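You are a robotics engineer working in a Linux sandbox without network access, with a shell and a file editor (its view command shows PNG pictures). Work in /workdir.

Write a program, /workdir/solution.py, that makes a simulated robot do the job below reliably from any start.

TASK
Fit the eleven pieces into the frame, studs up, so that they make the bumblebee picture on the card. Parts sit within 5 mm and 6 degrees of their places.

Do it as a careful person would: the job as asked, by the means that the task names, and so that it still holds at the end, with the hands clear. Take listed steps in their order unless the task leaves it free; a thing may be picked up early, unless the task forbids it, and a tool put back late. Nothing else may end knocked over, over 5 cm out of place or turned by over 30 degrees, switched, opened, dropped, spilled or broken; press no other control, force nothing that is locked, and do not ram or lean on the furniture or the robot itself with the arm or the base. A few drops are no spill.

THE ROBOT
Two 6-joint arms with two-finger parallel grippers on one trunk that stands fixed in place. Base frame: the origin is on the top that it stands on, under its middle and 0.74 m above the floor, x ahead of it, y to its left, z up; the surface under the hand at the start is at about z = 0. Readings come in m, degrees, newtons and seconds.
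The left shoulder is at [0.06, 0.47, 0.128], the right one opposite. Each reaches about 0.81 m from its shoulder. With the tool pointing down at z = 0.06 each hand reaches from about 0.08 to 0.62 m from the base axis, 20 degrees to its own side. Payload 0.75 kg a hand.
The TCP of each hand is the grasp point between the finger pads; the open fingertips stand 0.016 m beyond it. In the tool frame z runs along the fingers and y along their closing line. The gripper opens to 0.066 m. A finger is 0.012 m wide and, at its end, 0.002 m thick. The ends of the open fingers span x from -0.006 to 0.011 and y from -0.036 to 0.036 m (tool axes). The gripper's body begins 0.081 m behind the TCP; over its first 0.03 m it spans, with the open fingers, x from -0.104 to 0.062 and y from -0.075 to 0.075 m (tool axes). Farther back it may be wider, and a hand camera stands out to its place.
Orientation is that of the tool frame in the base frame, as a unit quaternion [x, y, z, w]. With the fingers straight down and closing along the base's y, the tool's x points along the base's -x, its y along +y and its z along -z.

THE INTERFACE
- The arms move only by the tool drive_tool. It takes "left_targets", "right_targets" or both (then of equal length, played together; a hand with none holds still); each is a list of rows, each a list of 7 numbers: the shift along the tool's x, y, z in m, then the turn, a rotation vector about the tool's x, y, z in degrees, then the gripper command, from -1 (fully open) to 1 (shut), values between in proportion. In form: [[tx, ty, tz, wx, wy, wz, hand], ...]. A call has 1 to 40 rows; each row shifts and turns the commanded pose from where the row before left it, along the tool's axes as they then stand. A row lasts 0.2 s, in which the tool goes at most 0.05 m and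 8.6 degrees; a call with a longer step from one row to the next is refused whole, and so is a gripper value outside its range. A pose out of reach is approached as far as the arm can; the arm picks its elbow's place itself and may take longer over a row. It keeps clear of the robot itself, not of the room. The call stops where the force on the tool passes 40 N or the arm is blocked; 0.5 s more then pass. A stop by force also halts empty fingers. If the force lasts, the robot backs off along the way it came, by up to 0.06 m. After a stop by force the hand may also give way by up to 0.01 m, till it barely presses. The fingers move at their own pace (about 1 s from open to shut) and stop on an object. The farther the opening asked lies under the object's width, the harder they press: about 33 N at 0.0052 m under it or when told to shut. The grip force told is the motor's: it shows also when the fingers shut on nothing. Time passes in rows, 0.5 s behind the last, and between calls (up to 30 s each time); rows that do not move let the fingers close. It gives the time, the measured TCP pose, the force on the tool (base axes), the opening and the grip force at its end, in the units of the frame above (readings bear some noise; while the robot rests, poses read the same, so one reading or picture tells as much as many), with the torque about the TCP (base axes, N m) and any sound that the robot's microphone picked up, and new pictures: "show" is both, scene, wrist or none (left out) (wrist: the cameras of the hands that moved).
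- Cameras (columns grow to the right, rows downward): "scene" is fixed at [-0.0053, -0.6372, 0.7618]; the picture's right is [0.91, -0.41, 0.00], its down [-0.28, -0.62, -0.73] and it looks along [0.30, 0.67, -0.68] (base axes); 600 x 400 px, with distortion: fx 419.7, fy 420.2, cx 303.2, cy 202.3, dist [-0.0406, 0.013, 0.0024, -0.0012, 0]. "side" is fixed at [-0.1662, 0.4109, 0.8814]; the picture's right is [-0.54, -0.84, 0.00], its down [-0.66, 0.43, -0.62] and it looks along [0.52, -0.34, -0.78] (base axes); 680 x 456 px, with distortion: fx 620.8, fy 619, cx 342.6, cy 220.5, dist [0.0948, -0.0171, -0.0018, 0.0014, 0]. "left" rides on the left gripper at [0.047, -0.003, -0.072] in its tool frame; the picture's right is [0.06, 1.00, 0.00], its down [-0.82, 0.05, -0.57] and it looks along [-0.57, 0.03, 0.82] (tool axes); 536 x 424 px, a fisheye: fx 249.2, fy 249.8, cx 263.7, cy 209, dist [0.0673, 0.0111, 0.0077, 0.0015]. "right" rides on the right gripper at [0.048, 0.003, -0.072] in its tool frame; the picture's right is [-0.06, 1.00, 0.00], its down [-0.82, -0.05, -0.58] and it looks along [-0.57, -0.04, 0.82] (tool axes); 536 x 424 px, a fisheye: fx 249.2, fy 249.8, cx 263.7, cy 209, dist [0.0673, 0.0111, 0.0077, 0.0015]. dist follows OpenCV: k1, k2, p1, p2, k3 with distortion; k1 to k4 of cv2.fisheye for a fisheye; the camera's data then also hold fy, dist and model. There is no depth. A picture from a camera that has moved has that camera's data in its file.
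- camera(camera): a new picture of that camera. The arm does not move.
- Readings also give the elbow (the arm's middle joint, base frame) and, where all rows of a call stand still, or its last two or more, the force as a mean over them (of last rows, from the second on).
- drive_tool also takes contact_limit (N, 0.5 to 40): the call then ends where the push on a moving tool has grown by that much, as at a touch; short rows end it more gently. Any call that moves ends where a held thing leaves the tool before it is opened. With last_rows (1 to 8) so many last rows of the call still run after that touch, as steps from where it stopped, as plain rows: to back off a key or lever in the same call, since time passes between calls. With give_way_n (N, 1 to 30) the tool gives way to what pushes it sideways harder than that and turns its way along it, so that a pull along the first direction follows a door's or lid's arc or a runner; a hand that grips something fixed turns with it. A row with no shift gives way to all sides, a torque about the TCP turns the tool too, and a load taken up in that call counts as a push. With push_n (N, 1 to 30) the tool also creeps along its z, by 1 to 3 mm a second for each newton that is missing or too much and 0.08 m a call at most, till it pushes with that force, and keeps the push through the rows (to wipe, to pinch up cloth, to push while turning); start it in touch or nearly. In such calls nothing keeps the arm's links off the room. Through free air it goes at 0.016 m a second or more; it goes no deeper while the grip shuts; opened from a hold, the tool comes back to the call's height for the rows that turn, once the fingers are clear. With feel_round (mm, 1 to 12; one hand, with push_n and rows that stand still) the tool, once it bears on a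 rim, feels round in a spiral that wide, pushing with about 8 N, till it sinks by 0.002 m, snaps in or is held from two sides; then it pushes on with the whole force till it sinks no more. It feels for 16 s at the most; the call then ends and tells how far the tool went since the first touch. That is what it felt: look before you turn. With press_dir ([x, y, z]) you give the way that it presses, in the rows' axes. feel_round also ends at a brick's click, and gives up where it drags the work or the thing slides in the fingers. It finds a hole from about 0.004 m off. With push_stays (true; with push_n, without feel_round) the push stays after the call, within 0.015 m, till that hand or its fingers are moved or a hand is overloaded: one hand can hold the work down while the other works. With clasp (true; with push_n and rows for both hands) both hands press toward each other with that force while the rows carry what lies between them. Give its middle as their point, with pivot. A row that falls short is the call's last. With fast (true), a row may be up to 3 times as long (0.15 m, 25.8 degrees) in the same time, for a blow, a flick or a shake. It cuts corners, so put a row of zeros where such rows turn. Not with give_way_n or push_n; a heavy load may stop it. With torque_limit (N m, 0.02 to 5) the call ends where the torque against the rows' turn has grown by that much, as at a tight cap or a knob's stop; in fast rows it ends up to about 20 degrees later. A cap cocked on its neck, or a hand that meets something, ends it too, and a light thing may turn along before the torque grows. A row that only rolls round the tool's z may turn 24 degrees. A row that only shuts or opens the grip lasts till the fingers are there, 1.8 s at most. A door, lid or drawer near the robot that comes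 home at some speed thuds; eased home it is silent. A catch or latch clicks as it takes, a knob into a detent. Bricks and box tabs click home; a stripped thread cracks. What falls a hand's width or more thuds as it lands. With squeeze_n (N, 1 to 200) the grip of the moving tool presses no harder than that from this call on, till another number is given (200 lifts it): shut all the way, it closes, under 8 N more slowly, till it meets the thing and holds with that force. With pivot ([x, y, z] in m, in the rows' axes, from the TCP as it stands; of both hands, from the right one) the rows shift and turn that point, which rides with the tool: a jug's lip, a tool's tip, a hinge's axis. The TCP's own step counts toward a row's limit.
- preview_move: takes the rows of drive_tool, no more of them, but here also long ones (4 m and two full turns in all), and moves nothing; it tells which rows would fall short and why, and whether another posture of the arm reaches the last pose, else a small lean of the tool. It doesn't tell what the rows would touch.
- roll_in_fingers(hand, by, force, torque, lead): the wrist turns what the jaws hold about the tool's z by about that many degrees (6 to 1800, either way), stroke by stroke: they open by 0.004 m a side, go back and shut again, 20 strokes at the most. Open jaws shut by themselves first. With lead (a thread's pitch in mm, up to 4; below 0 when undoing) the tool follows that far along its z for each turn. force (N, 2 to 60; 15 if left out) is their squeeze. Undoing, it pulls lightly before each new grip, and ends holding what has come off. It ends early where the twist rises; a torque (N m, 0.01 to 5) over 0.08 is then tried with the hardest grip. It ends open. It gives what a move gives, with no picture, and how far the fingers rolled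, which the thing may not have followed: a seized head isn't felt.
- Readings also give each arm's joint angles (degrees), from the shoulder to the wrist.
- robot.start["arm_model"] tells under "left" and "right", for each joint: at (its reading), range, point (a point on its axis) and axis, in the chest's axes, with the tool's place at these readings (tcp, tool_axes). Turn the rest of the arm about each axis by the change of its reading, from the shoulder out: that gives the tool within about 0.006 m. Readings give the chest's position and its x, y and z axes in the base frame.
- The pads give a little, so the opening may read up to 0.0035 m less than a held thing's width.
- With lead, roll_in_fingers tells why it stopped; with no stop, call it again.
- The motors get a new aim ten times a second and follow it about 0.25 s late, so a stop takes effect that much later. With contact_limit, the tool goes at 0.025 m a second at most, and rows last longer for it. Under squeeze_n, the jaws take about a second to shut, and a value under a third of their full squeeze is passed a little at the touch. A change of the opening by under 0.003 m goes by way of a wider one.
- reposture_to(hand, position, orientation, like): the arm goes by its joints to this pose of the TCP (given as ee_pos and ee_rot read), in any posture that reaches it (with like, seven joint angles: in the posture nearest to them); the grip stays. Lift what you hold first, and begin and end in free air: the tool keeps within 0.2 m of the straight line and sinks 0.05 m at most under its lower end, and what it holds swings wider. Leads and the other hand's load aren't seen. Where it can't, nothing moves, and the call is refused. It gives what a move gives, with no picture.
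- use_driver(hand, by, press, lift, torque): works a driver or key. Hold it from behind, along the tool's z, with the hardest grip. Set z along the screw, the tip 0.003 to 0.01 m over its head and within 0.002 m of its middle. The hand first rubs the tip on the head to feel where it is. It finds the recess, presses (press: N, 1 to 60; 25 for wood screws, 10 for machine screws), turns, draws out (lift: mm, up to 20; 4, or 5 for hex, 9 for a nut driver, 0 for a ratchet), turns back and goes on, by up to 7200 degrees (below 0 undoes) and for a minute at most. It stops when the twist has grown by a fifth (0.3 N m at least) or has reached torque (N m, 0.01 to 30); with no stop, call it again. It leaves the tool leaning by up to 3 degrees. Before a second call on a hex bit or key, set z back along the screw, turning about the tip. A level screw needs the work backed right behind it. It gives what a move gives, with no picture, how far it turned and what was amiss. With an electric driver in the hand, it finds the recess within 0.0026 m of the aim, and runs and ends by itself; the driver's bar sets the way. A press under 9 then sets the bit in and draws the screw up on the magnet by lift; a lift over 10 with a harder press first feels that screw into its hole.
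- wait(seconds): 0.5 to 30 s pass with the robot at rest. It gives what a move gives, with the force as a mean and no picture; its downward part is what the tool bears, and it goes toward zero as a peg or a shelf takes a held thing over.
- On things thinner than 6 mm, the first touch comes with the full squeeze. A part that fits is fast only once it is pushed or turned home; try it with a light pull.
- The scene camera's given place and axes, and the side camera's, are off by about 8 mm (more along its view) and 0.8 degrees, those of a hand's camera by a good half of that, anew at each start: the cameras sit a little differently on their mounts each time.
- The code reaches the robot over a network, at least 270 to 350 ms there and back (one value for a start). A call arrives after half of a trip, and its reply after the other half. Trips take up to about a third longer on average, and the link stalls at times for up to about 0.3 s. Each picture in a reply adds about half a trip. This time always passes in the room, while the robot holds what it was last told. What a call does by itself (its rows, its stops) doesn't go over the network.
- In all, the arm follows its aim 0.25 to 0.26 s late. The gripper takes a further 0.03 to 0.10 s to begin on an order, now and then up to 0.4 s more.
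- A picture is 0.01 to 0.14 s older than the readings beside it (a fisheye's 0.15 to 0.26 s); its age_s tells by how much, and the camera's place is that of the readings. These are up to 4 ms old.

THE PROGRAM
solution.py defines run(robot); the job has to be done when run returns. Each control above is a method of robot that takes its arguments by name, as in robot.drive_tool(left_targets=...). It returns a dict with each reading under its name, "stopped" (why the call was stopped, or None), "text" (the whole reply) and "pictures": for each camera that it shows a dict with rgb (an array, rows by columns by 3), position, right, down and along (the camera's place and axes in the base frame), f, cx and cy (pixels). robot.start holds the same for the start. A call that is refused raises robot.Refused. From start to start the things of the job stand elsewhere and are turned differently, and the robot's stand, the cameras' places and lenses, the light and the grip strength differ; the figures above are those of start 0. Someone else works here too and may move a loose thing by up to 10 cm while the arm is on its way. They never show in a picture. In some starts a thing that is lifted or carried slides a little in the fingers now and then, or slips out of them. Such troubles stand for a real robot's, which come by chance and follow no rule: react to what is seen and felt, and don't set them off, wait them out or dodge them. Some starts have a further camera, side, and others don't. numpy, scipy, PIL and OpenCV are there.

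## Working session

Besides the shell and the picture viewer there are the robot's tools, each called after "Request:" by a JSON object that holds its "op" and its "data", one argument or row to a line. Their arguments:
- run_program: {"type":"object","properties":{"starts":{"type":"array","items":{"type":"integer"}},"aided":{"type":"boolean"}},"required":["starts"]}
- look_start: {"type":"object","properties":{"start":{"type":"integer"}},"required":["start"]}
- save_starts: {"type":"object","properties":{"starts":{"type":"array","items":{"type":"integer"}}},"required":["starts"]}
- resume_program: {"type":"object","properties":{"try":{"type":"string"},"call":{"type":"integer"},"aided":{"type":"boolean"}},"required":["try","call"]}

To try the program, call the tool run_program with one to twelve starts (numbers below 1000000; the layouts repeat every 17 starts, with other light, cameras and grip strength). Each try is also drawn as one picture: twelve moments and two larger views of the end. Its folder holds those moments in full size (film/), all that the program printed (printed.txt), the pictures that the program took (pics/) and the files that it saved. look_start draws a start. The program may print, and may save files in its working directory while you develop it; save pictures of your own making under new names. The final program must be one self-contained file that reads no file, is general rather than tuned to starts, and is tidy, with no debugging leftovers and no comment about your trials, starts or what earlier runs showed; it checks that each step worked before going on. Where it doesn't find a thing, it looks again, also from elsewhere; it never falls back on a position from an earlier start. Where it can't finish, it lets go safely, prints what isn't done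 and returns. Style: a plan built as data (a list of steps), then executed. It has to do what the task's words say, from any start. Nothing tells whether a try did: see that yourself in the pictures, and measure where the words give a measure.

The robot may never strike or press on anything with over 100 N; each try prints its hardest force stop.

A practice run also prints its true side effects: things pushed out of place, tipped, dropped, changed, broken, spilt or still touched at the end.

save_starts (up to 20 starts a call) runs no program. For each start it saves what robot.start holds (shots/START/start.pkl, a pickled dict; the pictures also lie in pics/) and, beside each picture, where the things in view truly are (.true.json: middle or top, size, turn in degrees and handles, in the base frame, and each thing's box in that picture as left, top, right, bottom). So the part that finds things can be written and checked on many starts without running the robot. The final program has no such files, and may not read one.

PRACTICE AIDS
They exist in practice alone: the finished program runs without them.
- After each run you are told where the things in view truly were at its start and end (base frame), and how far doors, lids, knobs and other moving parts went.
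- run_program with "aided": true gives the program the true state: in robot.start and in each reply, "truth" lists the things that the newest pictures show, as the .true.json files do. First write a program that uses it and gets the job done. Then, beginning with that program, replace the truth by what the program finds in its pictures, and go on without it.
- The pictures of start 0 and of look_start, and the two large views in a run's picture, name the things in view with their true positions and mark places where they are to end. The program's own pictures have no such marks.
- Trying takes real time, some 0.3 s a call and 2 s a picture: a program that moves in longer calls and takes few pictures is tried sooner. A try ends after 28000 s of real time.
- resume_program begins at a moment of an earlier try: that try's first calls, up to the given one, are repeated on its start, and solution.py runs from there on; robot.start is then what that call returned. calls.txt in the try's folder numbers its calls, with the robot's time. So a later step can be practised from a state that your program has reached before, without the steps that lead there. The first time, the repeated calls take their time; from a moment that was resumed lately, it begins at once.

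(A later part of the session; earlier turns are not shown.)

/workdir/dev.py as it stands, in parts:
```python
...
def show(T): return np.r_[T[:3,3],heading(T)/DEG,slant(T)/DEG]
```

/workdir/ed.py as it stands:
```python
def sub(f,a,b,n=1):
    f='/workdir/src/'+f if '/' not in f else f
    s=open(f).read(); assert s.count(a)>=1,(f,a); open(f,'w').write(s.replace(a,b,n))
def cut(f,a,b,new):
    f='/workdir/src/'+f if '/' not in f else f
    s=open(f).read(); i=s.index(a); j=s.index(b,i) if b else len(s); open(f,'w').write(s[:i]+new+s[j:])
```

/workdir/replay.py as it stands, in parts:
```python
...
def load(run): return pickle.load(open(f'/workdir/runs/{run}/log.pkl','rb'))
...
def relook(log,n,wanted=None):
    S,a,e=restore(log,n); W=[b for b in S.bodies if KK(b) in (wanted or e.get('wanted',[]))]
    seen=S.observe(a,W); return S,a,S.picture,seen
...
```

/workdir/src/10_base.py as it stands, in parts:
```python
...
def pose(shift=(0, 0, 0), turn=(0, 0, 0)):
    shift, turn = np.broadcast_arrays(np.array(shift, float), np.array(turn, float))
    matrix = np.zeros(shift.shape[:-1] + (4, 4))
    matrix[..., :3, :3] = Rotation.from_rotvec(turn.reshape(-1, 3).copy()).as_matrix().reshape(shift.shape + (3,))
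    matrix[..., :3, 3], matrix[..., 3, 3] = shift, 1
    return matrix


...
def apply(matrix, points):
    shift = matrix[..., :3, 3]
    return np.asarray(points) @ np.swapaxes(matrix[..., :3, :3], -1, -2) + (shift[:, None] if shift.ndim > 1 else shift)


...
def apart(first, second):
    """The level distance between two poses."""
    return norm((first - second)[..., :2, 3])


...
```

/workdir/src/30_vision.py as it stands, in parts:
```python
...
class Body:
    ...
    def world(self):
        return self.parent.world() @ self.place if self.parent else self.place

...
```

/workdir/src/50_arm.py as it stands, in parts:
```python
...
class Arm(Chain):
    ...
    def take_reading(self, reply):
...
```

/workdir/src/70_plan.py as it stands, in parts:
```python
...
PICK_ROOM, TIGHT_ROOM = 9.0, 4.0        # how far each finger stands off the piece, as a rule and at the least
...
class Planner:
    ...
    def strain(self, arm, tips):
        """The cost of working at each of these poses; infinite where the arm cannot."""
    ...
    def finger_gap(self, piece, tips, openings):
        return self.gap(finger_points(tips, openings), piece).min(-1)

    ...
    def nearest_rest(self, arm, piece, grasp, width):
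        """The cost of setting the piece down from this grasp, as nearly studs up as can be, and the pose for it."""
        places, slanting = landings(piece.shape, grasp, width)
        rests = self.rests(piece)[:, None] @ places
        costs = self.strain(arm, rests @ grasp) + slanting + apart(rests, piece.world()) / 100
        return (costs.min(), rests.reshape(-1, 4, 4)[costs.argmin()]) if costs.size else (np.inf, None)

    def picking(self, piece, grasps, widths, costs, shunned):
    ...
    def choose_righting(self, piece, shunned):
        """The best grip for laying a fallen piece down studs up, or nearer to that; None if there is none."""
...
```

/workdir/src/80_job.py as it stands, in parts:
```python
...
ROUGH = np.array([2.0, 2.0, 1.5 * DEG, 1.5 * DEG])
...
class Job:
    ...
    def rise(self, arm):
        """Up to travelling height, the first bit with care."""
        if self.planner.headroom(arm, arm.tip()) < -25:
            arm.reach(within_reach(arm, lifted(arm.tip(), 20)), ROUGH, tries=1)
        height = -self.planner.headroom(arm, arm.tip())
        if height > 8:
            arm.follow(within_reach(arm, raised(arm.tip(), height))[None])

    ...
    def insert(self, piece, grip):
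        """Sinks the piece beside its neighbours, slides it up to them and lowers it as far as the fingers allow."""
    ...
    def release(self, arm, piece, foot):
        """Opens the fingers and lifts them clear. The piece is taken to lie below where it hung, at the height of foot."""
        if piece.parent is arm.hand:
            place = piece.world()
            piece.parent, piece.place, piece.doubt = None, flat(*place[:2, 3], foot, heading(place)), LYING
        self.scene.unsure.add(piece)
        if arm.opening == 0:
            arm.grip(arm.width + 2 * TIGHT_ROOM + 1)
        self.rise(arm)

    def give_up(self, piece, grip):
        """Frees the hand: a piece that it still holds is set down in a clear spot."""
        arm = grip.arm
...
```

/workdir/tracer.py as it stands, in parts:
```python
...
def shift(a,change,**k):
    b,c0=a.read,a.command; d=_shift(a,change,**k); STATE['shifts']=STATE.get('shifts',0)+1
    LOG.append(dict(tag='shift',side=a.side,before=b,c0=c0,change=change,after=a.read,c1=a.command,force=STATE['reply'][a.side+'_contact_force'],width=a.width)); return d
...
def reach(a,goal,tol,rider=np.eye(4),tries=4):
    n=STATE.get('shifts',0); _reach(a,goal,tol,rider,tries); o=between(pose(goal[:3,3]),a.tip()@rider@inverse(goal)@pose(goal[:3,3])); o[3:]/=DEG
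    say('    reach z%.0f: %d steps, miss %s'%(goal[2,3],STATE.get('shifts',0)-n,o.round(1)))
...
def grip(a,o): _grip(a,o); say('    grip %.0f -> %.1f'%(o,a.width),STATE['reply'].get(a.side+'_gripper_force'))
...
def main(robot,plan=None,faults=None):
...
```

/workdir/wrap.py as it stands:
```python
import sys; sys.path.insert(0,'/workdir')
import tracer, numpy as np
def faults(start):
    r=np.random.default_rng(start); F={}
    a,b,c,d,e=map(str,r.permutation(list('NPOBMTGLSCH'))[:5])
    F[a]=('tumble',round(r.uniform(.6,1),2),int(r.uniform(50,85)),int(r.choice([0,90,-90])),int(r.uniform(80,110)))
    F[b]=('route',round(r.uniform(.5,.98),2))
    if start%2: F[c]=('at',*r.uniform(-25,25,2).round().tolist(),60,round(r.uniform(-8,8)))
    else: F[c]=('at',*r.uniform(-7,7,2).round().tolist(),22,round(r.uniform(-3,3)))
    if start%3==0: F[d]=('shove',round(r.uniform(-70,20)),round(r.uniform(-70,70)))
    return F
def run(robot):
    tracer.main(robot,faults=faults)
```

```bash
cd /workdir && grep -v "reach z" runs/017_start207/trace.txt | sed -E 's/hand moved \[[^]]*\]//; s/ +/ /g' | cut -c1-200 | head -70; ls runs/017_start207/ov | head -30 | tr '\n' ' '
```

```text
 592.4 look#9 r F30/35 C156/163 S88/90 L99/101 G154/156 MISSING P true [352. -66. 26.] tilt 0 2.2s
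 594.9 look#10 r F229/245 C156/158 S84/87 G142/146 P94/113 off [-2.5 0.6 -3.4 -0. -0. 0. ] true [ 0. -1. -1. 0.] 3.9s
 599.2 look#11 r F28/34 C162/168 S88/90 L100/101 G151/153 MISSING O true [343. -7. 26.] tilt 0 2.0s
 601.6 look#12 r F232/248 C156/164 S76/80 G137/145 P93/110 O104/132 off [ 2.9 1.4 2. -0. 0. -0.9] true [ 1. 2. -1. 0.] 4.6s
 606.3 look#13 r F28/34 C164/168 S89/90 L98/101 G151/153 MISSING M true [320. 76. 26.] tilt 0 1.9s
 608.6 look#14 r F216/226 C157/158 S82/86 G140/145 P94/112 O105/131 M81/97 off [ 6.8 2.8 3.2 0. 0. -0.1] true [ 2. 3. -1. 0.] 3.9s
 613.1 look#15 r F23/24 C152/162 S90/91 L98/101 G148/153 M!10/14 MISSING B true [320. 28. 26.] tilt 0 2.0s
 615.4 look#16 r F193/203 C151/157 S82/85 G138/145 P93/113 O108/129 M66/72 B78/92 off [ 0.5 3.3 -1.8 0. 0. 0.1] true [ 2. 3. -1. 0.] 3.1s
 619.1 look#17 r F!8/8 C156/164 S90/91 L99/101 G149/153 M!8/8 B!4/6 MISSING N true [317. -55. 26.] tilt 0 2.0s
 621.4 look#18 r F174/183 C153/157 S84/87 G135/145 P88/88 O103/115 M70/73 B78/81 N88/88 off [-0.4 0.3 -1.6 0. -0. -0.2] true [ 1. 0. -1. 0.] 2.6s
 621.4 PLAN T left w23 at [0. 0.] tilt 10 lean 0 cost 0.0 open 41 card 150 from [351. 169. 9. -63. 0.] home
 631.5 look#19 l F55/62 H132/136 S55/55 T34/46 B37/57 FALLEN T at [348. 165. 18.] slant 92 true [347. 171. 21.] tilt 90 4.4s
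 631.5 TROUBLE the straight piece is not where it was seen before
 639.5 look#20 l F186/202 H100/102 S109/110 P!8/10 T27/33 O!5/6 M51/58 B!3/3 FALLEN T at [349. 165. 19.] slant 93 true [347. 171. 21.] tilt 90 2.2s
 639.5 RIGHT T left w18 open 36 at [12. -5. 9.] hand slant 3 lean -3 z 24 from [342. 162. 19. -63. 93.] | rest [ 333. 178. 17. -120. 45.] hand slant 45 lean 45 z 27 0.4s
 642.0 look#21 l F154/157 H125/126 S55/59 P!12/14 T64/80 O!5/8 M!6/7 FALLEN T at [347. 165. 19.] slant 73 true [347. 171. 21.] tilt 90 3.3s
 642.0 TROUBLE the straight piece is not where it was seen before
 645.9 look#22 l F189/197 H101/106 S112/113 P!9/10 T96/116 O!0/1 M54/62 FALLEN T at [347. 164. 19.] slant 74 true [347. 171. 21.] tilt 90 1.8s
 645.9 RIGHT T left w18 open 36 at [-12. 5. 9.] hand slant 16 lean -16 z 24 from [354. 168. 17. -64. 74.] | rest [358. 177. 17. -30. 45.] hand slant 45 lean -45 z 27 0.4s
 649.0 look#23 l F141/153 H115/117 S40/43 T34/50 O38/53 M30/44 B!11/13 FALLEN T at [348. 165. 19.] slant 75 true [347. 171. 21.] tilt 90 1.7s
 653.8 look#24 l F140/152 H61/67 O!16/26 M!2/2 MISSING T true [347. 171. 21.] tilt 90 glimpse [358. 226. 71.] 3.1s
 653.8 TROUBLE the straight piece does not show
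 661.2 look#25 l F187/196 H102/105 S110/111 P!9/10 T83/92 O!2/2 M50/58 FALLEN T at [348. 164. 18.] slant 78 true [347. 171. 21.] tilt 90 1.7s
 661.2 RIGHT T left w18 open 36 at [12. 5. 9.] hand slant 13 lean -12 z 24 from [355. 168. 16. -64. 78.] | rest [358. 177. 17. -30. 45.] hand slant 45 lean -45 z 27 0.4s
 664.1 look#26 l F153/154 H132/136 S75/80 P!15/25 O28/33 M!17/19 MISSING T true [347. 171. 21.] tilt 90 glimpse [348. 167. 26.] 3.4s
 664.1 TROUBLE the straight piece does not show
 668.1 look#27 l F188/197 H103/105 S111/112 P!8/10 T78/83 O!1/1 M50/58 FALLEN T at [348. 164. 18.] slant 80 true [347. 171. 21.] tilt 90 1.7s
 668.1 RIGHT T left w18 open 36 at [-12. 5. 9.] hand slant 11 lean 10 z 22 from [355. 168. 16. -64. 80.] | rest [358. 177. 17. -30. 45.] hand slant 45 lean 45 z 27 0.3s
 674.8 look#28 l F25/25 H119/122 S68/70 T51/62 M65/66 B!13/16 FALLEN T at [348. 165. 20.] slant 80 true [347. 171. 21.] tilt 90 2.9s
 679.5 look#29 l F13/14 H48/56 T53/73 M43/44 FALLEN T at [348. 165. 21.] slant 80 true [347. 171. 21.] tilt 90 2.0s
 687.0 grip 0 -> 17.5 32.6
 690.7 look#30 l F20/21 H107/110 S47/47 T48/60 M48/49 B!6/6 held [ 0.3 -0.2 -1.2 -1.3 0.9 0.6] 2.2s
 694.6 look#31 l F56/56 H!0/1 S73/79 T47/64 O40/46 M44/51 B70/72 N31/47 2.7s
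 702.9 grip 26 -> 26.6 0.1
 707.0 look#32 l F71/106 H21/23 T111/134 O34/38 M55/57 B59/60 FALLEN T at [353. 165. 20.] slant 85 true [352. 171. 21.] tilt 90 3.9s
 707.0 RIGHT T left w18 open 36 at [-12. -5. 9.] hand slant 5 lean -5 z 25 from [349. 158. 19. -30. 85.] | rest [360. 147. 17. 180. 45.] hand slant 45 lean -45 z 27 0.3s
 721.8 look#33 l F41/42 H49/55 S101/103 T64/75 O!0/2 M90/91 B85/86 FALLEN T at [354. 165. 22.] slant 82 true [352. 171. 21.] tilt 90 3.6s
 721.8 TROUBLE the straight piece is not where it was seen before
 730.2 look#34 l F185/196 H93/96 S110/111 P!8/8 T74/78 O!1/1 M41/43 FALLEN T at [353. 163. 20.] slant 71 true [352. 171. 21.] tilt 90 3.6s
 730.2 RIGHT T left w18 open 36 at [-36. 5. 9.] hand slant 19 lean -19 z 23 from [357. 170. 17. -30. 71.] | rest [358. 177. 17. -30. 45.] hand slant 45 lean -45 z 27 0.3s
 734.8 look#35 l F216/236 S95/96 T47/52 M!8/8 B!12/15 FALLEN T at [353. 162. 19.] slant 72 true [352. 171. 21.] tilt 90 2.1s
 740.8 look#36 l F101/122 T56/88 M!0/2 B!2/2 FALLEN T at [352. 163. 20.] slant 73 true [352. 171. 21.] tilt 90 1.8s
 746.6 grip 0 -> 18.4 33.3
 750.3 look#37 l F106/132 S92/94 T55/78 M30/31 B71/73 held [-0.6 -1.1 0.2 2.5 -0.6 -1.2] 1.8s
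 752.8 look#38 l F88/115 S71/79 T56/74 O!0/1 M!15/21 B45/64 2.0s
 761.0 grip 26 -> 26.6 0.0
 765.1 look#39 l F156/165 T108/121 M29/32 B60/63 FALLEN T at [352. 163. 20.] slant 89 true [350. 169. 21.] tilt 90 3.6s
 765.1 RIGHT T left w18 open 36 at [36. 5. 9.] hand slant 1 lean -1 z 25 from [356. 170. 20. -30. 89.] | rest [360. 177. 17. 0. 45.] hand slant 45 lean -45 z 27 0.2s
 770.2 look#40 l F87/88 H95/95 S!1/1 P!4/13 T48/74 O88/89 M110/112 B128/128 N53/56 FALLEN T at [352. 164. 20.] slant 89 true [350. 169. 21.] tilt 90 1.9s
 775.0 look#41 l F44/45 H53/55 T46/55 O21/22 M86/86 B53/53 FALLEN T at [352. 164. 21.] slant 89 true [350. 169. 21.] tilt 90 1.6s
 784.3 grip 0 -> 16.4 32.8
 788.0 look#42 l F72/74 H94/95 P!2/5 T34/42 O83/83 M110/112 B127/127 N!15/15 held [-0.1 0.1 -0.3 0.5 0.8 0. ] 2.0s
 793.0 look#43 l F114/151 H20/20 T34/40 O87/100 M!16/16 B38/40 1.9s
 800.7 grip 25 -> 25.6 0.0
 804.8 look#44 l F149/192 H!10/10 T120/133 O63/81 M27/30 B54/58 FALLEN T at [361. 161. 21.] slant 89 true [361. 166. 21.] tilt 90 3.8s
 804.8 RIGHT T left w18 open 36 at [12. 5. 9.] hand slant 1 lean 1 z 26 from [362. 169. 20. -1. 89.] | rest [360. 177. 17. 0. 45.] hand slant 45 lean 45 z 27 0.2s
 813.7 look#45 l F77/103 H44/44 T64/76 O93/107 M33/33 B30/31 FALLEN T at [361. 159. 18.] slant 75 true [361. 166. 21.] tilt 90 3.8s
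 813.7 TROUBLE the straight piece is not where it was seen before
 821.2 look#46 l F191/194 H96/96 S131/132 T95/113 M63/64 B!12/12 FALLEN T at [362. 160. 21.] slant 96 true [361. 166. 21.] tilt 90 3.9s
 821.2 RIGHT T left w18 open 36 at [-12. 5. 9.] hand slant 6 lean -6 z 26 from [362. 168. 22. 0. 96.] | rest [360. 177. 17. 0. 45.] hand slant 45 lean 45 z 27 0.2s
 829.0 look#47 l F22/23 H!17/17 P!1/8 T62/84 O99/103 M51/51 B80/81 N22/26 FALLEN T at [362. 162. 21.] slant 95 true [361. 166. 21.] tilt 90 1.8s
 833.7 look#48 l F22/22 T57/81 O!15/17 M28/29 B20/20 FALLEN T at [362. 162. 20.] slant 94 true [361. 166. 21.] tilt 90 1.8s
 839.7 grip 0 -> 16.8 33.1
 843.2 look#49 l F20/20 O86/92 M69/69 B88/90 N!13/14 MISSING T true [360. 168. 75.] tilt 90 glimpse [360. 161. 29.] 3.3s
 843.2 TROUBLE the straight piece does not show
 846.2 grip 0 -> 16.8 33.3
 858.5 look#50 l F126/168 O44/48 M41/45 B63/65 N39/52 3.5s
 867.9 grip 26 -> 26.2 0.1
 879.0 look#51 l F185/191 H90/90 S109/110 T117/130 M56/57 B!11/11 FALLEN T at [363. 162. 20.] slant 93 true [361. 167. 21.] tilt 90 3.7s
 879.0 RIGHT T left w18 open 36 at [-36. 5. 9.] hand slant 3 lean -3 z 25 from [363. 170. 21. -1. 93.] | rest [360. 177. 17. 0. 45.] hand slant 45 lean 45 z 27 0.3s
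009.jpg 010.jpg 011.jpg 012.jpg 013.jpg 014.jpg 015.jpg 016.jpg 017.jpg 018.jpg 019.jpg 020.jpg 021.jpg 022.jpg 023.jpg 024.jpg 025.jpg 026.jpg 027.jpg 028.jpg 029.jpg 030.jpg 031.jpg 032.jpg 033.jpg 034.jpg 035.jpg 036.jpg 037.jpg 038.jpg 
```

```bash
cd /workdir && grep -E " (79[0-9]|80[0-9])\.[0-9] s" runs/017_start207/calls.txt; sed -n '/look#43/,/look#44/p' runs/017_start207/trace.txt | cut -c1-150; cat > solution.py <<'E'
import numpy as np
from scipy.spatial.transform import Rotation as R
def run(robot):
    def look(tag):
        r=robot.camera(camera='left')
        t=[x for x in r['truth'] if x['name'].startswith('straight')]
        print(tag,np.round(np.array(r['left_ee_pos'])*1e3,1),round(r['left_grip_width']*1e3,1),[(x['centre'],x.get('tilt')) for x in t])
        return r
    r=look('before'); Rm=R.from_quat(r['left_ee_rot']).as_matrix(); print(Rm.round(2))
    g=1-2*26/66
    robot.drive_tool(left_targets=[[0,0,0,0,0,0,g]]); look('open')
    for k in range(8):
        robot.drive_tool(left_targets=[[0,0,-0.003,0,0,0,g]]); look('back')
E
```

```text
389 793.0 s drive_tool
390 793.4 s camera
391 797.6 s drive_tool
392 799.4 s drive_tool
393 800.7 s drive_tool
394 803.7 s drive_tool
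395 804.8 s drive_tool
396 805.1 s camera
 793.0   look#43 l F114/151 H20/20 T34/40 O87/100 M!16/16 B38/40 hand moved [ 0.4 -1.5  1.7]  1.9s
 797.6     reach z27: 1 steps, miss [ 0.1  0.7 -1.   0.3 -0.1  0. ]
 799.4     reach z18: 1 steps, miss [ 1.2 -0.   0.4  0.2 -0.1  0. ]
 800.7     grip 25 -> 25.6 0.0
 803.7     reach z48: 1 steps, miss [-0.2  0.1 -0.8 -0.   0.  -0. ]
 804.8   look#44 l F149/192 H!10/10 T120/133 O63/81 M27/30 B54/58 hand moved [-0.2  1.1 -0.1]  FALLEN T at [361. 161.  21.] slant 89 true [361. 166.  
```

Request:
{"op": "resume_program", "data": {
  "try": "017_start207",
  "call": 392,
  "aided": true
}}

```text
start 207: the program crashed; ended at 800 s after 1 calls; force stops 0; side effects: mosaic bar is still touched; picture: runs/018_start207/film.png
truly, at the start (base frame, m): mosaic frame middle [0.365, 0.005, 0.018], turned -90.0 degrees; hooked mosaic piece middle [0.452, 0.214, 0.018], turned -89.0 degrees; chunky mosaic piece middle [0.385, -0.227, 0.018], turned -169.0 degrees; square mosaic piece middle [0.227, 0.02, 0.018], turned 148.0 degrees; large corner mosaic piece middle [0.09, -0.306, 0.009], turned -98.0 degrees; long stepped mosaic piece middle [0.281, -0.326, 0.018], turned -74.0 degrees; pronged mosaic piece middle [0.345, 0.317, 0.018], turned 98.0 degrees; straight mosaic piece middle [0.167, -0.223, 0.009], turned 91.0 degrees; short stepped mosaic piece middle [0.535, -0.301, 0.009], turned -149.0 degrees; small corner mosaic piece middle [0.374, 0.164, 0.018], turned -94.0 degrees; branched mosaic piece middle [0.417, 0.443, 0.009], turned 20.0 degrees; notched mosaic piece middle [0.252, 0.258, 0.018], turned -47.0 degrees; grey project board middle [0.345, 0.005, 0.007], turned -90.0 degrees; picture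 card middle [0.63, 0.005, 0.133], turned -90.0 degrees; red t-shirt middle [0.315, 0.699, 0.024], its own corners (two of the hem, then the upper outer ends) [[0.345, 0.706, 0.001], [0.323, 0.718, 0.001], [0.266, 0.676, 0.001], [0.331, 0.779, 0.007]], the middle of its top edge [0.316, 0.638, 0.01], 23% lying open
truly, at the end (base frame, m): mosaic frame middle [0.365, 0.006, 0.018], turned -90.0 degrees; hooked mosaic piece middle [0.452, 0.214, 0.018], turned -89.0 degrees; chunky mosaic piece middle [0.385, -0.227, 0.018], turned -169.0 degrees; square mosaic piece middle [0.227, 0.02, 0.018], turned 148.0 degrees; large corner mosaic piece middle [0.09, -0.306, 0.009], turned -98.0 degrees; long stepped mosaic piece middle [0.281, -0.326, 0.018], turned -74.0 degrees; pronged mosaic piece middle [0.352, -0.066, 0.026], turned -90.0 degrees; straight mosaic piece middle [0.361, 0.176, 0.025], turned 1.0 degrees; short stepped mosaic piece middle [0.343, -0.007, 0.026], turned -90.0 degrees; small corner mosaic piece middle [0.32, 0.076, 0.026], turned -90.0 degrees; branched mosaic piece middle [0.32, 0.028, 0.026], turned -90.0 degrees; notched mosaic piece middle [0.317, -0.055, 0.026], turned -90.0 degrees; grey project board middle [0.345, 0.005, 0.007], turned -90.0 degrees; picture card middle [0.63, 0.005, 0.133], turned -90.0 degrees
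Traceback (most recent call last):
  File "solution.py", line 9, in run
    r=look('before'); Rm=R.from_quat(r['left_ee_rot']).as_matrix(); print(Rm.round(2))
  File "solution.py", line 7, in look
    print(tag,np.round(np.array(r['left_ee_pos'])*1e3,1),round(r['left_grip_width']*1e3,1),[(x['centre'],x.get('tilt')) for x in t])
                                ~^^^^^^^^^^^^^^^
KeyError: 'left_ee_pos'
```

```bash
cd /workdir && cat > solution.py <<'E'
import numpy as np
def run(robot):
    def look(tag):
        r=robot.camera(camera='left')
        t=[x for x in r['truth'] if x['name'].startswith('straight')]
        print(tag,[(x['centre'],x.get('tilt')) for x in t])
        return r
    look('before')
    g=1-2*26/66
    robot.drive_tool(left_targets=[[0,0,0,0,0,0,g]]); look('open')
    for k in range(8):
        r=robot.drive_tool(left_targets=[[0,0,-0.003,0,0,0,g]]); look('back %s %s'%(r['left_ee_pos'],r['left_grip_width']))
E
```

```text
(no output)
```

Request:
{"op": "resume_program", "data": {
  "try": "017_start207",
  "call": 392,
  "aided": true
}}

```text
start 207: the program ran to its end; ended at 814 s after 19 calls; force stops 0; side effects: none; picture: runs/019_start207/film.png
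truly, at the start (base frame, m): mosaic frame middle [0.365, 0.005, 0.018], turned -90.0 degrees; hooked mosaic piece middle [0.452, 0.214, 0.018], turned -89.0 degrees; chunky mosaic piece middle [0.385, -0.227, 0.018], turned -169.0 degrees; square mosaic piece middle [0.227, 0.02, 0.018], turned 148.0 degrees; large corner mosaic piece middle [0.09, -0.306, 0.009], turned -98.0 degrees; long stepped mosaic piece middle [0.281, -0.326, 0.018], turned -74.0 degrees; pronged mosaic piece middle [0.345, 0.317, 0.018], turned 98.0 degrees; straight mosaic piece middle [0.167, -0.223, 0.009], turned 91.0 degrees; short stepped mosaic piece middle [0.535, -0.301, 0.009], turned -149.0 degrees; small corner mosaic piece middle [0.374, 0.164, 0.018], turned -94.0 degrees; branched mosaic piece middle [0.417, 0.443, 0.009], turned 20.0 degrees; notched mosaic piece middle [0.252, 0.258, 0.018], turned -47.0 degrees; grey project board middle [0.345, 0.005, 0.007], turned -90.0 degrees; picture card middle [0.63, 0.005, 0.133], turned -90.0 degrees; red t-shirt middle [0.315, 0.699, 0.024], its own corners (two of the hem, then the upper outer ends) [[0.345, 0.706, 0.001], [0.323, 0.718, 0.001], [0.266, 0.676, 0.001], [0.331, 0.779, 0.007]], the middle of its top edge [0.316, 0.638, 0.01], 23% lying open
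truly, at the end (base frame, m): mosaic frame middle [0.365, 0.006, 0.018], turned -90.0 degrees; hooked mosaic piece middle [0.452, 0.214, 0.018], turned -89.0 degrees; chunky mosaic piece middle [0.385, -0.227, 0.018], turned -169.0 degrees; square mosaic piece middle [0.227, 0.02, 0.018], turned 148.0 degrees; large corner mosaic piece middle [0.09, -0.306, 0.009], turned -98.0 degrees; long stepped mosaic piece middle [0.281, -0.326, 0.018], turned -74.0 degrees; pronged mosaic piece middle [0.352, -0.066, 0.026], turned -90.0 degrees; straight mosaic piece middle [0.361, 0.185, 0.018], turned 0.0 degrees; short stepped mosaic piece middle [0.343, -0.007, 0.026], turned -90.0 degrees; small corner mosaic piece middle [0.32, 0.076, 0.026], turned -90.0 degrees; branched mosaic piece middle [0.32, 0.028, 0.026], turned -90.0 degrees; notched mosaic piece middle [0.317, -0.055, 0.026], turned -90.0 degrees; grey project board middle [0.345, 0.005, 0.007], turned -90.0 degrees; picture card middle [0.63, 0.005, 0.133], turned -90.0 degrees
before [([0.361, 0.176, 0.025], 45)]
open [([0.361, 0.179, 0.022], 37)]
back [0.3994, 0.1916, 0.0388] 0.0261 [([0.361, 0.18, 0.022], 34)]
back [0.4001, 0.1941, 0.0389] 0.0261 [([0.361, 0.181, 0.022], 30)]
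back [0.3998, 0.1957, 0.0386] 0.0261 [([0.36, 0.182, 0.022], 26)]
back [0.3994, 0.198, 0.0385] 0.0261 [([0.36, 0.183, 0.021], 22)]
back [0.3998, 0.2004, 0.0414] 0.0261 [([0.361, 0.185, 0.018], 0)]
back [0.4006, 0.2025, 0.0428] 0.0261 [([0.361, 0.185, 0.018], 0)]
back [0.4015, 0.205, 0.0458] 0.0261 [([0.361, 0.185, 0.018], 0)]
back [0.4008, 0.2065, 0.0483] 0.0261 [([0.361, 0.185, 0.018], 0)]
```

```bash
cd /workdir && cat > e1.py <<'E'
from ed import *
sub('src/80_job.py','''            arm.grip(arm.width + 2 * TIGHT_ROOM + 1)
        self.rise(arm)''','''            arm.grip(arm.width + 2 * TIGHT_ROOM + 1)
        tip = arm.tip()
        if abs(tip[2, 1]) > 0.5:    # one finger lies under the piece, and would tip it over if it rose at once
            arm.reach(pose(tip[:3, 2] * [-24, -24, 0]) @ tip, ROUGH, tries=1)
        self.rise(arm)''')
sub('src/70_plan.py','''        costs = self.strain(arm, rests @ grasp) + slanting + apart(rests, piece.world()) / 100
''','''        costs = self.strain(arm, rests @ grasp) + slanting + apart(rests, piece.world()) / 100
        costs += np.maximum(15 - self.finger_gap(piece, rests @ grasp, width + 3 * TIGHT_ROOM), 0) / 3
''')
E
python e1.py; cat > solution.py <<'E'
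import sys; sys.path.insert(0,'/workdir')
import tracer, pickle
from dev import Job
def run(robot):
    robot.start=pickle.load(open('/workdir/runs/015_start207/log.pkl','rb'))[0]['start']
    def sync(j):
        for a in j.arms: a.take_reading(robot.wait(seconds=0.5))
    tracer.main(robot,plan=[(sync,),(Job.wake,),(Job.survey,),(Job.find_missing,),(Job.fit_in,'T')])
E
```

```text
(no output)
```

Request:
{"op": "resume_program", "data": {
  "try": "015_start207",
  "call": 268,
  "aided": true
}}

```text
start 207: the program ran to its end; ended at 651 s after 50 calls; force stops 0; side effects: none; picture: runs/020_start207/film.png
truly, at the start (base frame, m): mosaic frame middle [0.365, 0.005, 0.018], turned -90.0 degrees; hooked mosaic piece middle [0.452, 0.214, 0.018], turned -89.0 degrees; chunky mosaic piece middle [0.385, -0.227, 0.018], turned -169.0 degrees; square mosaic piece middle [0.227, 0.02, 0.018], turned 148.0 degrees; large corner mosaic piece middle [0.09, -0.306, 0.009], turned -98.0 degrees; long stepped mosaic piece middle [0.281, -0.326, 0.018], turned -74.0 degrees; pronged mosaic piece middle [0.345, 0.317, 0.018], turned 98.0 degrees; straight mosaic piece middle [0.167, -0.223, 0.009], turned 91.0 degrees; short stepped mosaic piece middle [0.535, -0.301, 0.009], turned -149.0 degrees; small corner mosaic piece middle [0.374, 0.164, 0.018], turned -94.0 degrees; branched mosaic piece middle [0.417, 0.443, 0.009], turned 20.0 degrees; notched mosaic piece middle [0.252, 0.258, 0.018], turned -47.0 degrees; grey project board middle [0.345, 0.005, 0.007], turned -90.0 degrees; picture card middle [0.63, 0.005, 0.133], turned -90.0 degrees; red t-shirt middle [0.315, 0.699, 0.024], its own corners (two of the hem, then the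 upper outer ends) [[0.345, 0.706, 0.001], [0.323, 0.718, 0.001], [0.266, 0.676, 0.001], [0.331, 0.779, 0.007]], the middle of its top edge [0.316, 0.638, 0.01], 23% lying open
truly, at the end (base frame, m): mosaic frame middle [0.365, 0.006, 0.018], turned -90.0 degrees; hooked mosaic piece middle [0.452, 0.214, 0.018], turned -89.0 degrees; chunky mosaic piece middle [0.385, -0.227, 0.018], turned -169.0 degrees; square mosaic piece middle [0.227, 0.02, 0.018], turned 148.0 degrees; large corner mosaic piece middle [0.09, -0.306, 0.009], turned -98.0 degrees; long stepped mosaic piece middle [0.281, -0.326, 0.018], turned -74.0 degrees; pronged mosaic piece middle [0.352, -0.066, 0.026], turned -90.0 degrees; straight mosaic piece middle [0.347, 0.171, 0.021], turned -62.0 degrees; short stepped mosaic piece middle [0.343, -0.007, 0.026], turned -90.0 degrees; small corner mosaic piece middle [0.32, 0.076, 0.026], turned -90.0 degrees; branched mosaic piece middle [0.32, 0.028, 0.026], turned -90.0 degrees; notched mosaic piece middle [0.317, -0.055, 0.026], turned -90.0 degrees; grey project board middle [0.345, 0.005, 0.007], turned -90.0 degrees; picture card middle [0.63, 0.005, 0.133], turned -90.0 degrees
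Trouble: the straight piece is not where it was seen before.
Traceback (most recent call last):
  File "/workdir/tracer.py", line 136, in main
    try: dev.run(robot)
         ~~~~~~~^^^^^^^
  File "/workdir/src/80_job.py", line 334, in run
    if not any(succeeds(step, job, *arguments) for _ in range(2)):
           ~~~^^^^^^^^^^^^^^^^^^^^^^^^^^^^^^^^^^^^^^^^^^^^^^^^^^^
  File "/workdir/src/80_job.py", line 334, in <genexpr>
    if not any(succeeds(step, job, *arguments) for _ in range(2)):
               ~~~~~~~~^^^^^^^^^^^^^^^^^^^^^^^
  File "/workdir/src/80_job.py", line 24, in succeeds
    action(*arguments)
    ~~~~~~^^^^^^^^^^^^
  File "/workdir/src/80_job.py", line 308, in fit_in
    self.settle(MEANWHILE)
    ~~~~~~~~~~~^^^^^^^^^^^
  File "/workdir/src/80_job.py", line 271, in settle
    if not succeeds(self.advance, piece, limits):
           ~~~~~~~~^^^^^^^^^^^^^^^^^^^^^^^^^^^^^
  File "/workdir/src/80_job.py", line 24, in succeeds
    action(*arguments)
    ~~~~~~^^^^^^^^^^^^
  File "/workdir/src/80_job.py", line 254, in advance
    grip = self.planner.choose_righting(piece, shunned)
  File "/workdir/tracer.py", line 72, in cr
    t=time.time(); G=_cr(P,piece,shunned)
                     ~~~^^^^^^^^^^^^^^^^^
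  File "/workdir/src/70_plan.py", line 194, in choose_righting
    cost, rest = self.nearest_rest(self.arms[arm], piece, grasps[k], widths[k])
                 ~~~~~~~~~~~~~~~~~^^^^^^^^^^^^^^^^^^^^^^^^^^^^^^^^^^^^^^^^^^^^^
  File "/workdir/src/70_plan.py", line 170, in nearest_rest
    costs += np.maximum(15 - self.finger_gap(piece, rests @ grasp, width + 3 * TIGHT_ROOM), 0) / 3
                             ~~~~~~~~~~~~~~~^^^^^^^^^^^^^^^^^^^^^^^^^^^^^^^^^^^^^^^^^^^^^^
  File "/workdir/src/70_plan.py", line 141, in finger_gap
    return self.gap(finger_points(tips, openings), piece).min(-1)
                    ~~~~~~~~~~~~~^^^^^^^^^^^^^^^^
  File "/workdir/src/70_plan.py", line 28, in finger_points
    return apply(tips, np.concatenate([right, right * [1, -1, 1]], -2))
  File "/workdir/src/10_base.py", line 99, in apply
    return np.asarray(points) @ np.swapaxes(matrix[..., :3, :3], -1, -2) + (shift[:, None] if shift.ndim > 1 else shift)
           ~~~~~~~~~~~~~~~~~~~~~~~~~~~~~~~~~~~~~~~~~~~~~~~~~~~~~~~~~~~~~~^~~~~~~~~~~~~~~~~~~~~~~~~~~~~~~~~~~~~~~~~~~~~~~
ValueError: operands could not be broadcast together with shapes (672,4,60,3) (672,1,4,3) 
t=650 pics 21
```

```bash
cd /workdir; grep -v "reach z" runs/020_start207/trace.txt | sed -E 's/hand moved \[[^]]*\]//; s/ +/ /g' | cut -c1-200 | sed -n '11,60p'
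```

```text
 631.5 look#19 r F193/202 C156/158 S80/83 G142/145 P89/89 O99/113 M70/73 B80/86 N89/89 off [ 0.2 -0.3 -0.5 0. -0. -0.3] true [ 1. 0. -1. 0.] 2.7s
 631.5 PLAN T left w23 at [0. 0.] tilt 10 lean 0 cost 0.0 open 41 card 152 from [345. 173. 10. -62. 0.] home
 641.9 look#20 l F57/59 H135/140 S57/58 T60/75 B36/55 FALLEN T at [346. 168. 20.] slant 82 true [347. 171. 21.] tilt 90 4.1s
 641.9 TROUBLE the straight piece is not where it was seen before
 650.1 look#21 l F188/197 H104/105 S106/107 P!6/10 T72/78 O!14/14 M51/58 B!4/4 FALLEN T at [346. 168. 20.] slant 82 true [347. 171. 21.] tilt 90 1.4s
 650.1 END P[-2.7 0.3 -4. -0.2] O[ 0.8 1.7 -1. -0.7] M[ 6. 2.6 3. -0.8] B[ 1.8 1.7 -2.7 -0.6] N[ 0.2 -0.3 -0.5 -0.3]
```

```bash
cd /workdir && cat > e1.py <<'E'
from ed import *
sub('src/10_base.py','''    shift = matrix[..., :3, 3]
    return np.asarray(points) @ np.swapaxes(matrix[..., :3, :3], -1, -2) + (shift[:, None] if shift.ndim > 1 else shift)
''','''    shift = matrix[..., None, :3, 3] if matrix.ndim > 2 else matrix[:3, 3]
    return np.asarray(points) @ np.swapaxes(matrix[..., :3, :3], -1, -2) + shift
''')
E
python e1.py; cat > t34.py <<'E'
from replay import *
log=load('020_start207'); S,a,p,seen=relook(log,21)
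class R: start=log[0]['start']
P=Planner(S,[Arm(R,'right'),a]); T=S.pieces['T']; t=time.time(); G=P.choose_righting(T,[]); print(show(G.rest),time.time()-t)
E
OMP_NUM_THREADS=1 python t34.py
```

```text
[358.32 177.08  17.13 -30.    45.  ] 0.6686925888061523
```

Request:
{"op": "resume_program", "data": {
  "try": "015_start207",
  "call": 268,
  "aided": true
}}

```text
start 207: the program ran to its end; ended at 749 s after 101 calls; force stops 0; side effects: none; picture: runs/021_start207/film.png
truly, at the start (base frame, m): mosaic frame middle [0.365, 0.005, 0.018], turned -90.0 degrees; hooked mosaic piece middle [0.452, 0.214, 0.018], turned -89.0 degrees; chunky mosaic piece middle [0.385, -0.227, 0.018], turned -169.0 degrees; square mosaic piece middle [0.227, 0.02, 0.018], turned 148.0 degrees; large corner mosaic piece middle [0.09, -0.306, 0.009], turned -98.0 degrees; long stepped mosaic piece middle [0.281, -0.326, 0.018], turned -74.0 degrees; pronged mosaic piece middle [0.345, 0.317, 0.018], turned 98.0 degrees; straight mosaic piece middle [0.167, -0.223, 0.009], turned 91.0 degrees; short stepped mosaic piece middle [0.535, -0.301, 0.009], turned -149.0 degrees; small corner mosaic piece middle [0.374, 0.164, 0.018], turned -94.0 degrees; branched mosaic piece middle [0.417, 0.443, 0.009], turned 20.0 degrees; notched mosaic piece middle [0.252, 0.258, 0.018], turned -47.0 degrees; grey project board middle [0.345, 0.005, 0.007], turned -90.0 degrees; picture card middle [0.63, 0.005, 0.133], turned -90.0 degrees; red t-shirt middle [0.315, 0.699, 0.024], its own corners (two of the hem, then the upper outer ends) [[0.345, 0.706, 0.001], [0.323, 0.718, 0.001], [0.266, 0.676, 0.001], [0.331, 0.779, 0.007]], the middle of its top edge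 [0.316, 0.638, 0.01], 23% lying open
truly, at the end (base frame, m): mosaic frame middle [0.365, 0.006, 0.018], turned -90.0 degrees; hooked mosaic piece middle [0.452, 0.214, 0.018], turned -89.0 degrees; chunky mosaic piece middle [0.385, -0.227, 0.018], turned -169.0 degrees; square mosaic piece middle [0.227, 0.02, 0.018], turned 148.0 degrees; large corner mosaic piece middle [0.09, -0.306, 0.009], turned -98.0 degrees; long stepped mosaic piece middle [0.281, -0.326, 0.018], turned -74.0 degrees; pronged mosaic piece middle [0.353, -0.067, 0.026], turned -90.0 degrees; straight mosaic piece middle [0.354, 0.052, 0.026], turned -89.0 degrees; short stepped mosaic piece middle [0.343, -0.007, 0.026], turned -89.0 degrees; small corner mosaic piece middle [0.318, 0.075, 0.026], turned -89.0 degrees; branched mosaic piece middle [0.318, 0.028, 0.026], turned -89.0 degrees; notched mosaic piece middle [0.317, -0.055, 0.026], turned -90.0 degrees; red t-shirt middle [0.315, 0.699, 0.024], its own corners (two of the hem, then the upper outer ends) [[0.345, 0.706, 0.001], [0.323, 0.718, 0.001], [0.266, 0.676, 0.001], [0.331, 0.779, 0.007]], the middle of its top edge [0.316, 0.638, 0.01], 23% lying open; teal t-shirt middle [0.072, 0.708, 0.028], its own corners (two of the hem, then the upper outer ends) [[0.037, 0.747, 0.002], [0.097, 0.733, 0.002], [0.113, 0.773, 0.011], [0.006, 0.686, 0.001]], the middle of its top edge [0.098, 0.652, 0.015], 20% lying open
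Trouble: the straight piece is not where it was seen before.
Trouble: the straight piece does not show.
Trouble: the straight piece does not show.
Not done: not seen in place: hooked piece, chunky piece, square piece, large corner piece, long stepped piece.
t=749 pics 37
```

```bash
cd /workdir; grep -v "reach z" runs/021_start207/trace.txt | sed -E 's/hand moved \[[^]]*\]//; s/ +/ /g' | cut -c1-200 | sed -n '12,50p'
```

```text
 628.2 PLAN T left w23 at [0. 0.] tilt 10 lean 0 cost 0.0 open 41 card 154 from [346. 171. 9. -62. 0.] home
 638.3 look#20 l F32/41 H137/141 S56/56 T64/78 M63/65 B!5/19 FALLEN T at [347. 166. 21.] slant 81 true [347. 171. 21.] tilt 90 5.1s
 638.3 TROUBLE the straight piece is not where it was seen before
 646.7 look#21 l F189/204 H104/104 S111/111 P!16/17 T73/79 O!12/12 M60/64 B!0/4 FALLEN T at [347. 165. 20.] slant 81 true [347. 171. 21.] tilt 90 1.5s
 646.7 RIGHT T left w18 open 36 at [-12. 5. 9.] hand slant 9 lean -9 z 25 from [354. 169. 19. -63. 81.] | rest [358. 177. 17. -30. 45.] hand slant 45 lean -45 z 27 0.7s
 649.5 look#22 l F151/161 H120/123 S39/40 O35/36 M!13/13 B!1/3 MISSING T true [347. 171. 21.] tilt 90 glimpse [346. 167. 23.] 3.4s
 649.5 TROUBLE the straight piece does not show
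 653.5 look#23 l F188/201 H105/105 S111/112 P!14/14 T71/78 O!10/10 M44/47 B!0/1 FALLEN T at [347. 165. 20.] slant 81 true [347. 171. 21.] tilt 90 1.7s
 653.5 RIGHT T left w18 open 36 at [12. 5. 9.] hand slant 9 lean -9 z 25 from [354. 169. 18. -63. 81.] | rest [358. 177. 17. -30. 45.] hand slant 45 lean -45 z 27 0.6s
 656.2 look#24 l F151/151 H124/125 S63/67 P!19/22 O30/30 M!13/14 B!0/7 MISSING T true [347. 171. 21.] tilt 90 glimpse [345. 167. 28.] 3.8s
 656.2 TROUBLE the straight piece does not show
 660.2 look#25 l F187/200 H102/105 S109/111 P!14/14 T74/76 O!8/8 M44/47 B!0/2 FALLEN T at [347. 165. 19.] slant 81 true [347. 171. 21.] tilt 90 1.8s
 660.2 RIGHT T left w18 open 36 at [-12. 5. 9.] hand slant 9 lean 9 z 24 from [354. 169. 18. -63. 81.] | rest [358. 177. 17. -30. 45.] hand slant 45 lean 45 z 27 0.4s
 667.0 look#26 l F23/27 H123/125 S62/63 T45/62 M61/65 B!1/5 FALLEN T at [347. 166. 20.] slant 81 true [347. 171. 21.] tilt 90 2.4s
 671.9 look#27 l F13/13 H55/62 T50/72 M44/45 FALLEN T at [347. 166. 20.] slant 82 true [347. 171. 21.] tilt 90 2.2s
 678.0 grip 0 -> 17.7 32.8
 681.7 look#28 l F21/23 H107/111 S40/40 T46/58 M48/51 B!0/2 held [-0.2 -0.1 -0.4 -2. 1.2 0.3] 2.2s
 684.6 look#29 l F55/55 H!0/1 S71/80 T45/60 O36/55 M39/50 B!7/13 N38/57 2.6s
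 693.2 grip 26 -> 26.4 0.1
 699.8 look#30 l F84/127 H37/37 T138/138 M41/46 B!9/28 2.0s
 699.8 PLAN T left w23 at [12. 0.] tilt -10 lean 0 cost 0.0 open 41 card 112 from [360. 181. 9. -30. 0.] home
 707.7 look#31 l F63/91 H45/45 T139/139 O55/78 M82/90 2.3s
 712.2 look#32 l F34/36 H!13/13 T133/135 O!1/2 M48/48 B!2/11 1.7s
 716.6 grip 0 -> 22.0 33.3
 720.3 look#33 l F42/60 H49/49 T109/109 O47/73 M81/92 held [-0.6 0.1 0.3 -0.7 0.6 -0. ] 1.9s
 725.8 look#34 l F135/136 S122/123 P!15/15 T102/102 O!15/15 M49/49 B92/92 N!11/11 off [-1.9 1.1 63.8 0.2 -1.1 0.3] true [-1. 1. 62. 1.] held [-0.5 0.1 0.2 -0.4 0.9 -0.1] 3.2s
 725.8 entry [-3.4 6.2] room 3.5
 733.3 look#35 l F100/102 S99/100 P64/71 T94/95 O28/29 M80/80 B71/71 N!16/16 off [-2.4 5.6 21.5 0.6 0.8 0.2] true [-1. 5. 20. 1.] held [-0.6 0.1 0.3 -0.2 0.6 -0.1] 1.7s
 738.0 look#36 l F87/89 S86/86 P69/70 T94/94 O36/37 M54/54 B64/64 N23/23 off [ 1. 0.7 12.8 0.2 -0.2 0.1] true [ 2. 0. 12. 1.] held [-0.6 0.1 0.3 -0.1 0.6 -0.1] 1.8s
 740.0 grip 31 -> 31.2 0.1
 743.5 look#37 l F105/106 S116/116 P77/77 T103/107 O89/92 M66/66 B93/93 N49/49 off [ 1. 0.8 -0. -0. 0. 0.2] true [ 2. 1. -1. 1.] 1.6s
 749.1 END P[ 1.9 -1.1 -1. -0.1] T[ 1. 0.8 -0. 0.2] O[ 0.8 1.3 -0.2 0.9] M[1.7 1.1 0.4 0.2] B[0.6 1.5 0.9 0.3] N[ 0.6 -0.6 0.2 -0.2]
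```

```bash
cd /workdir && cp wrap.py solution.py
```

```text
(no output)
```

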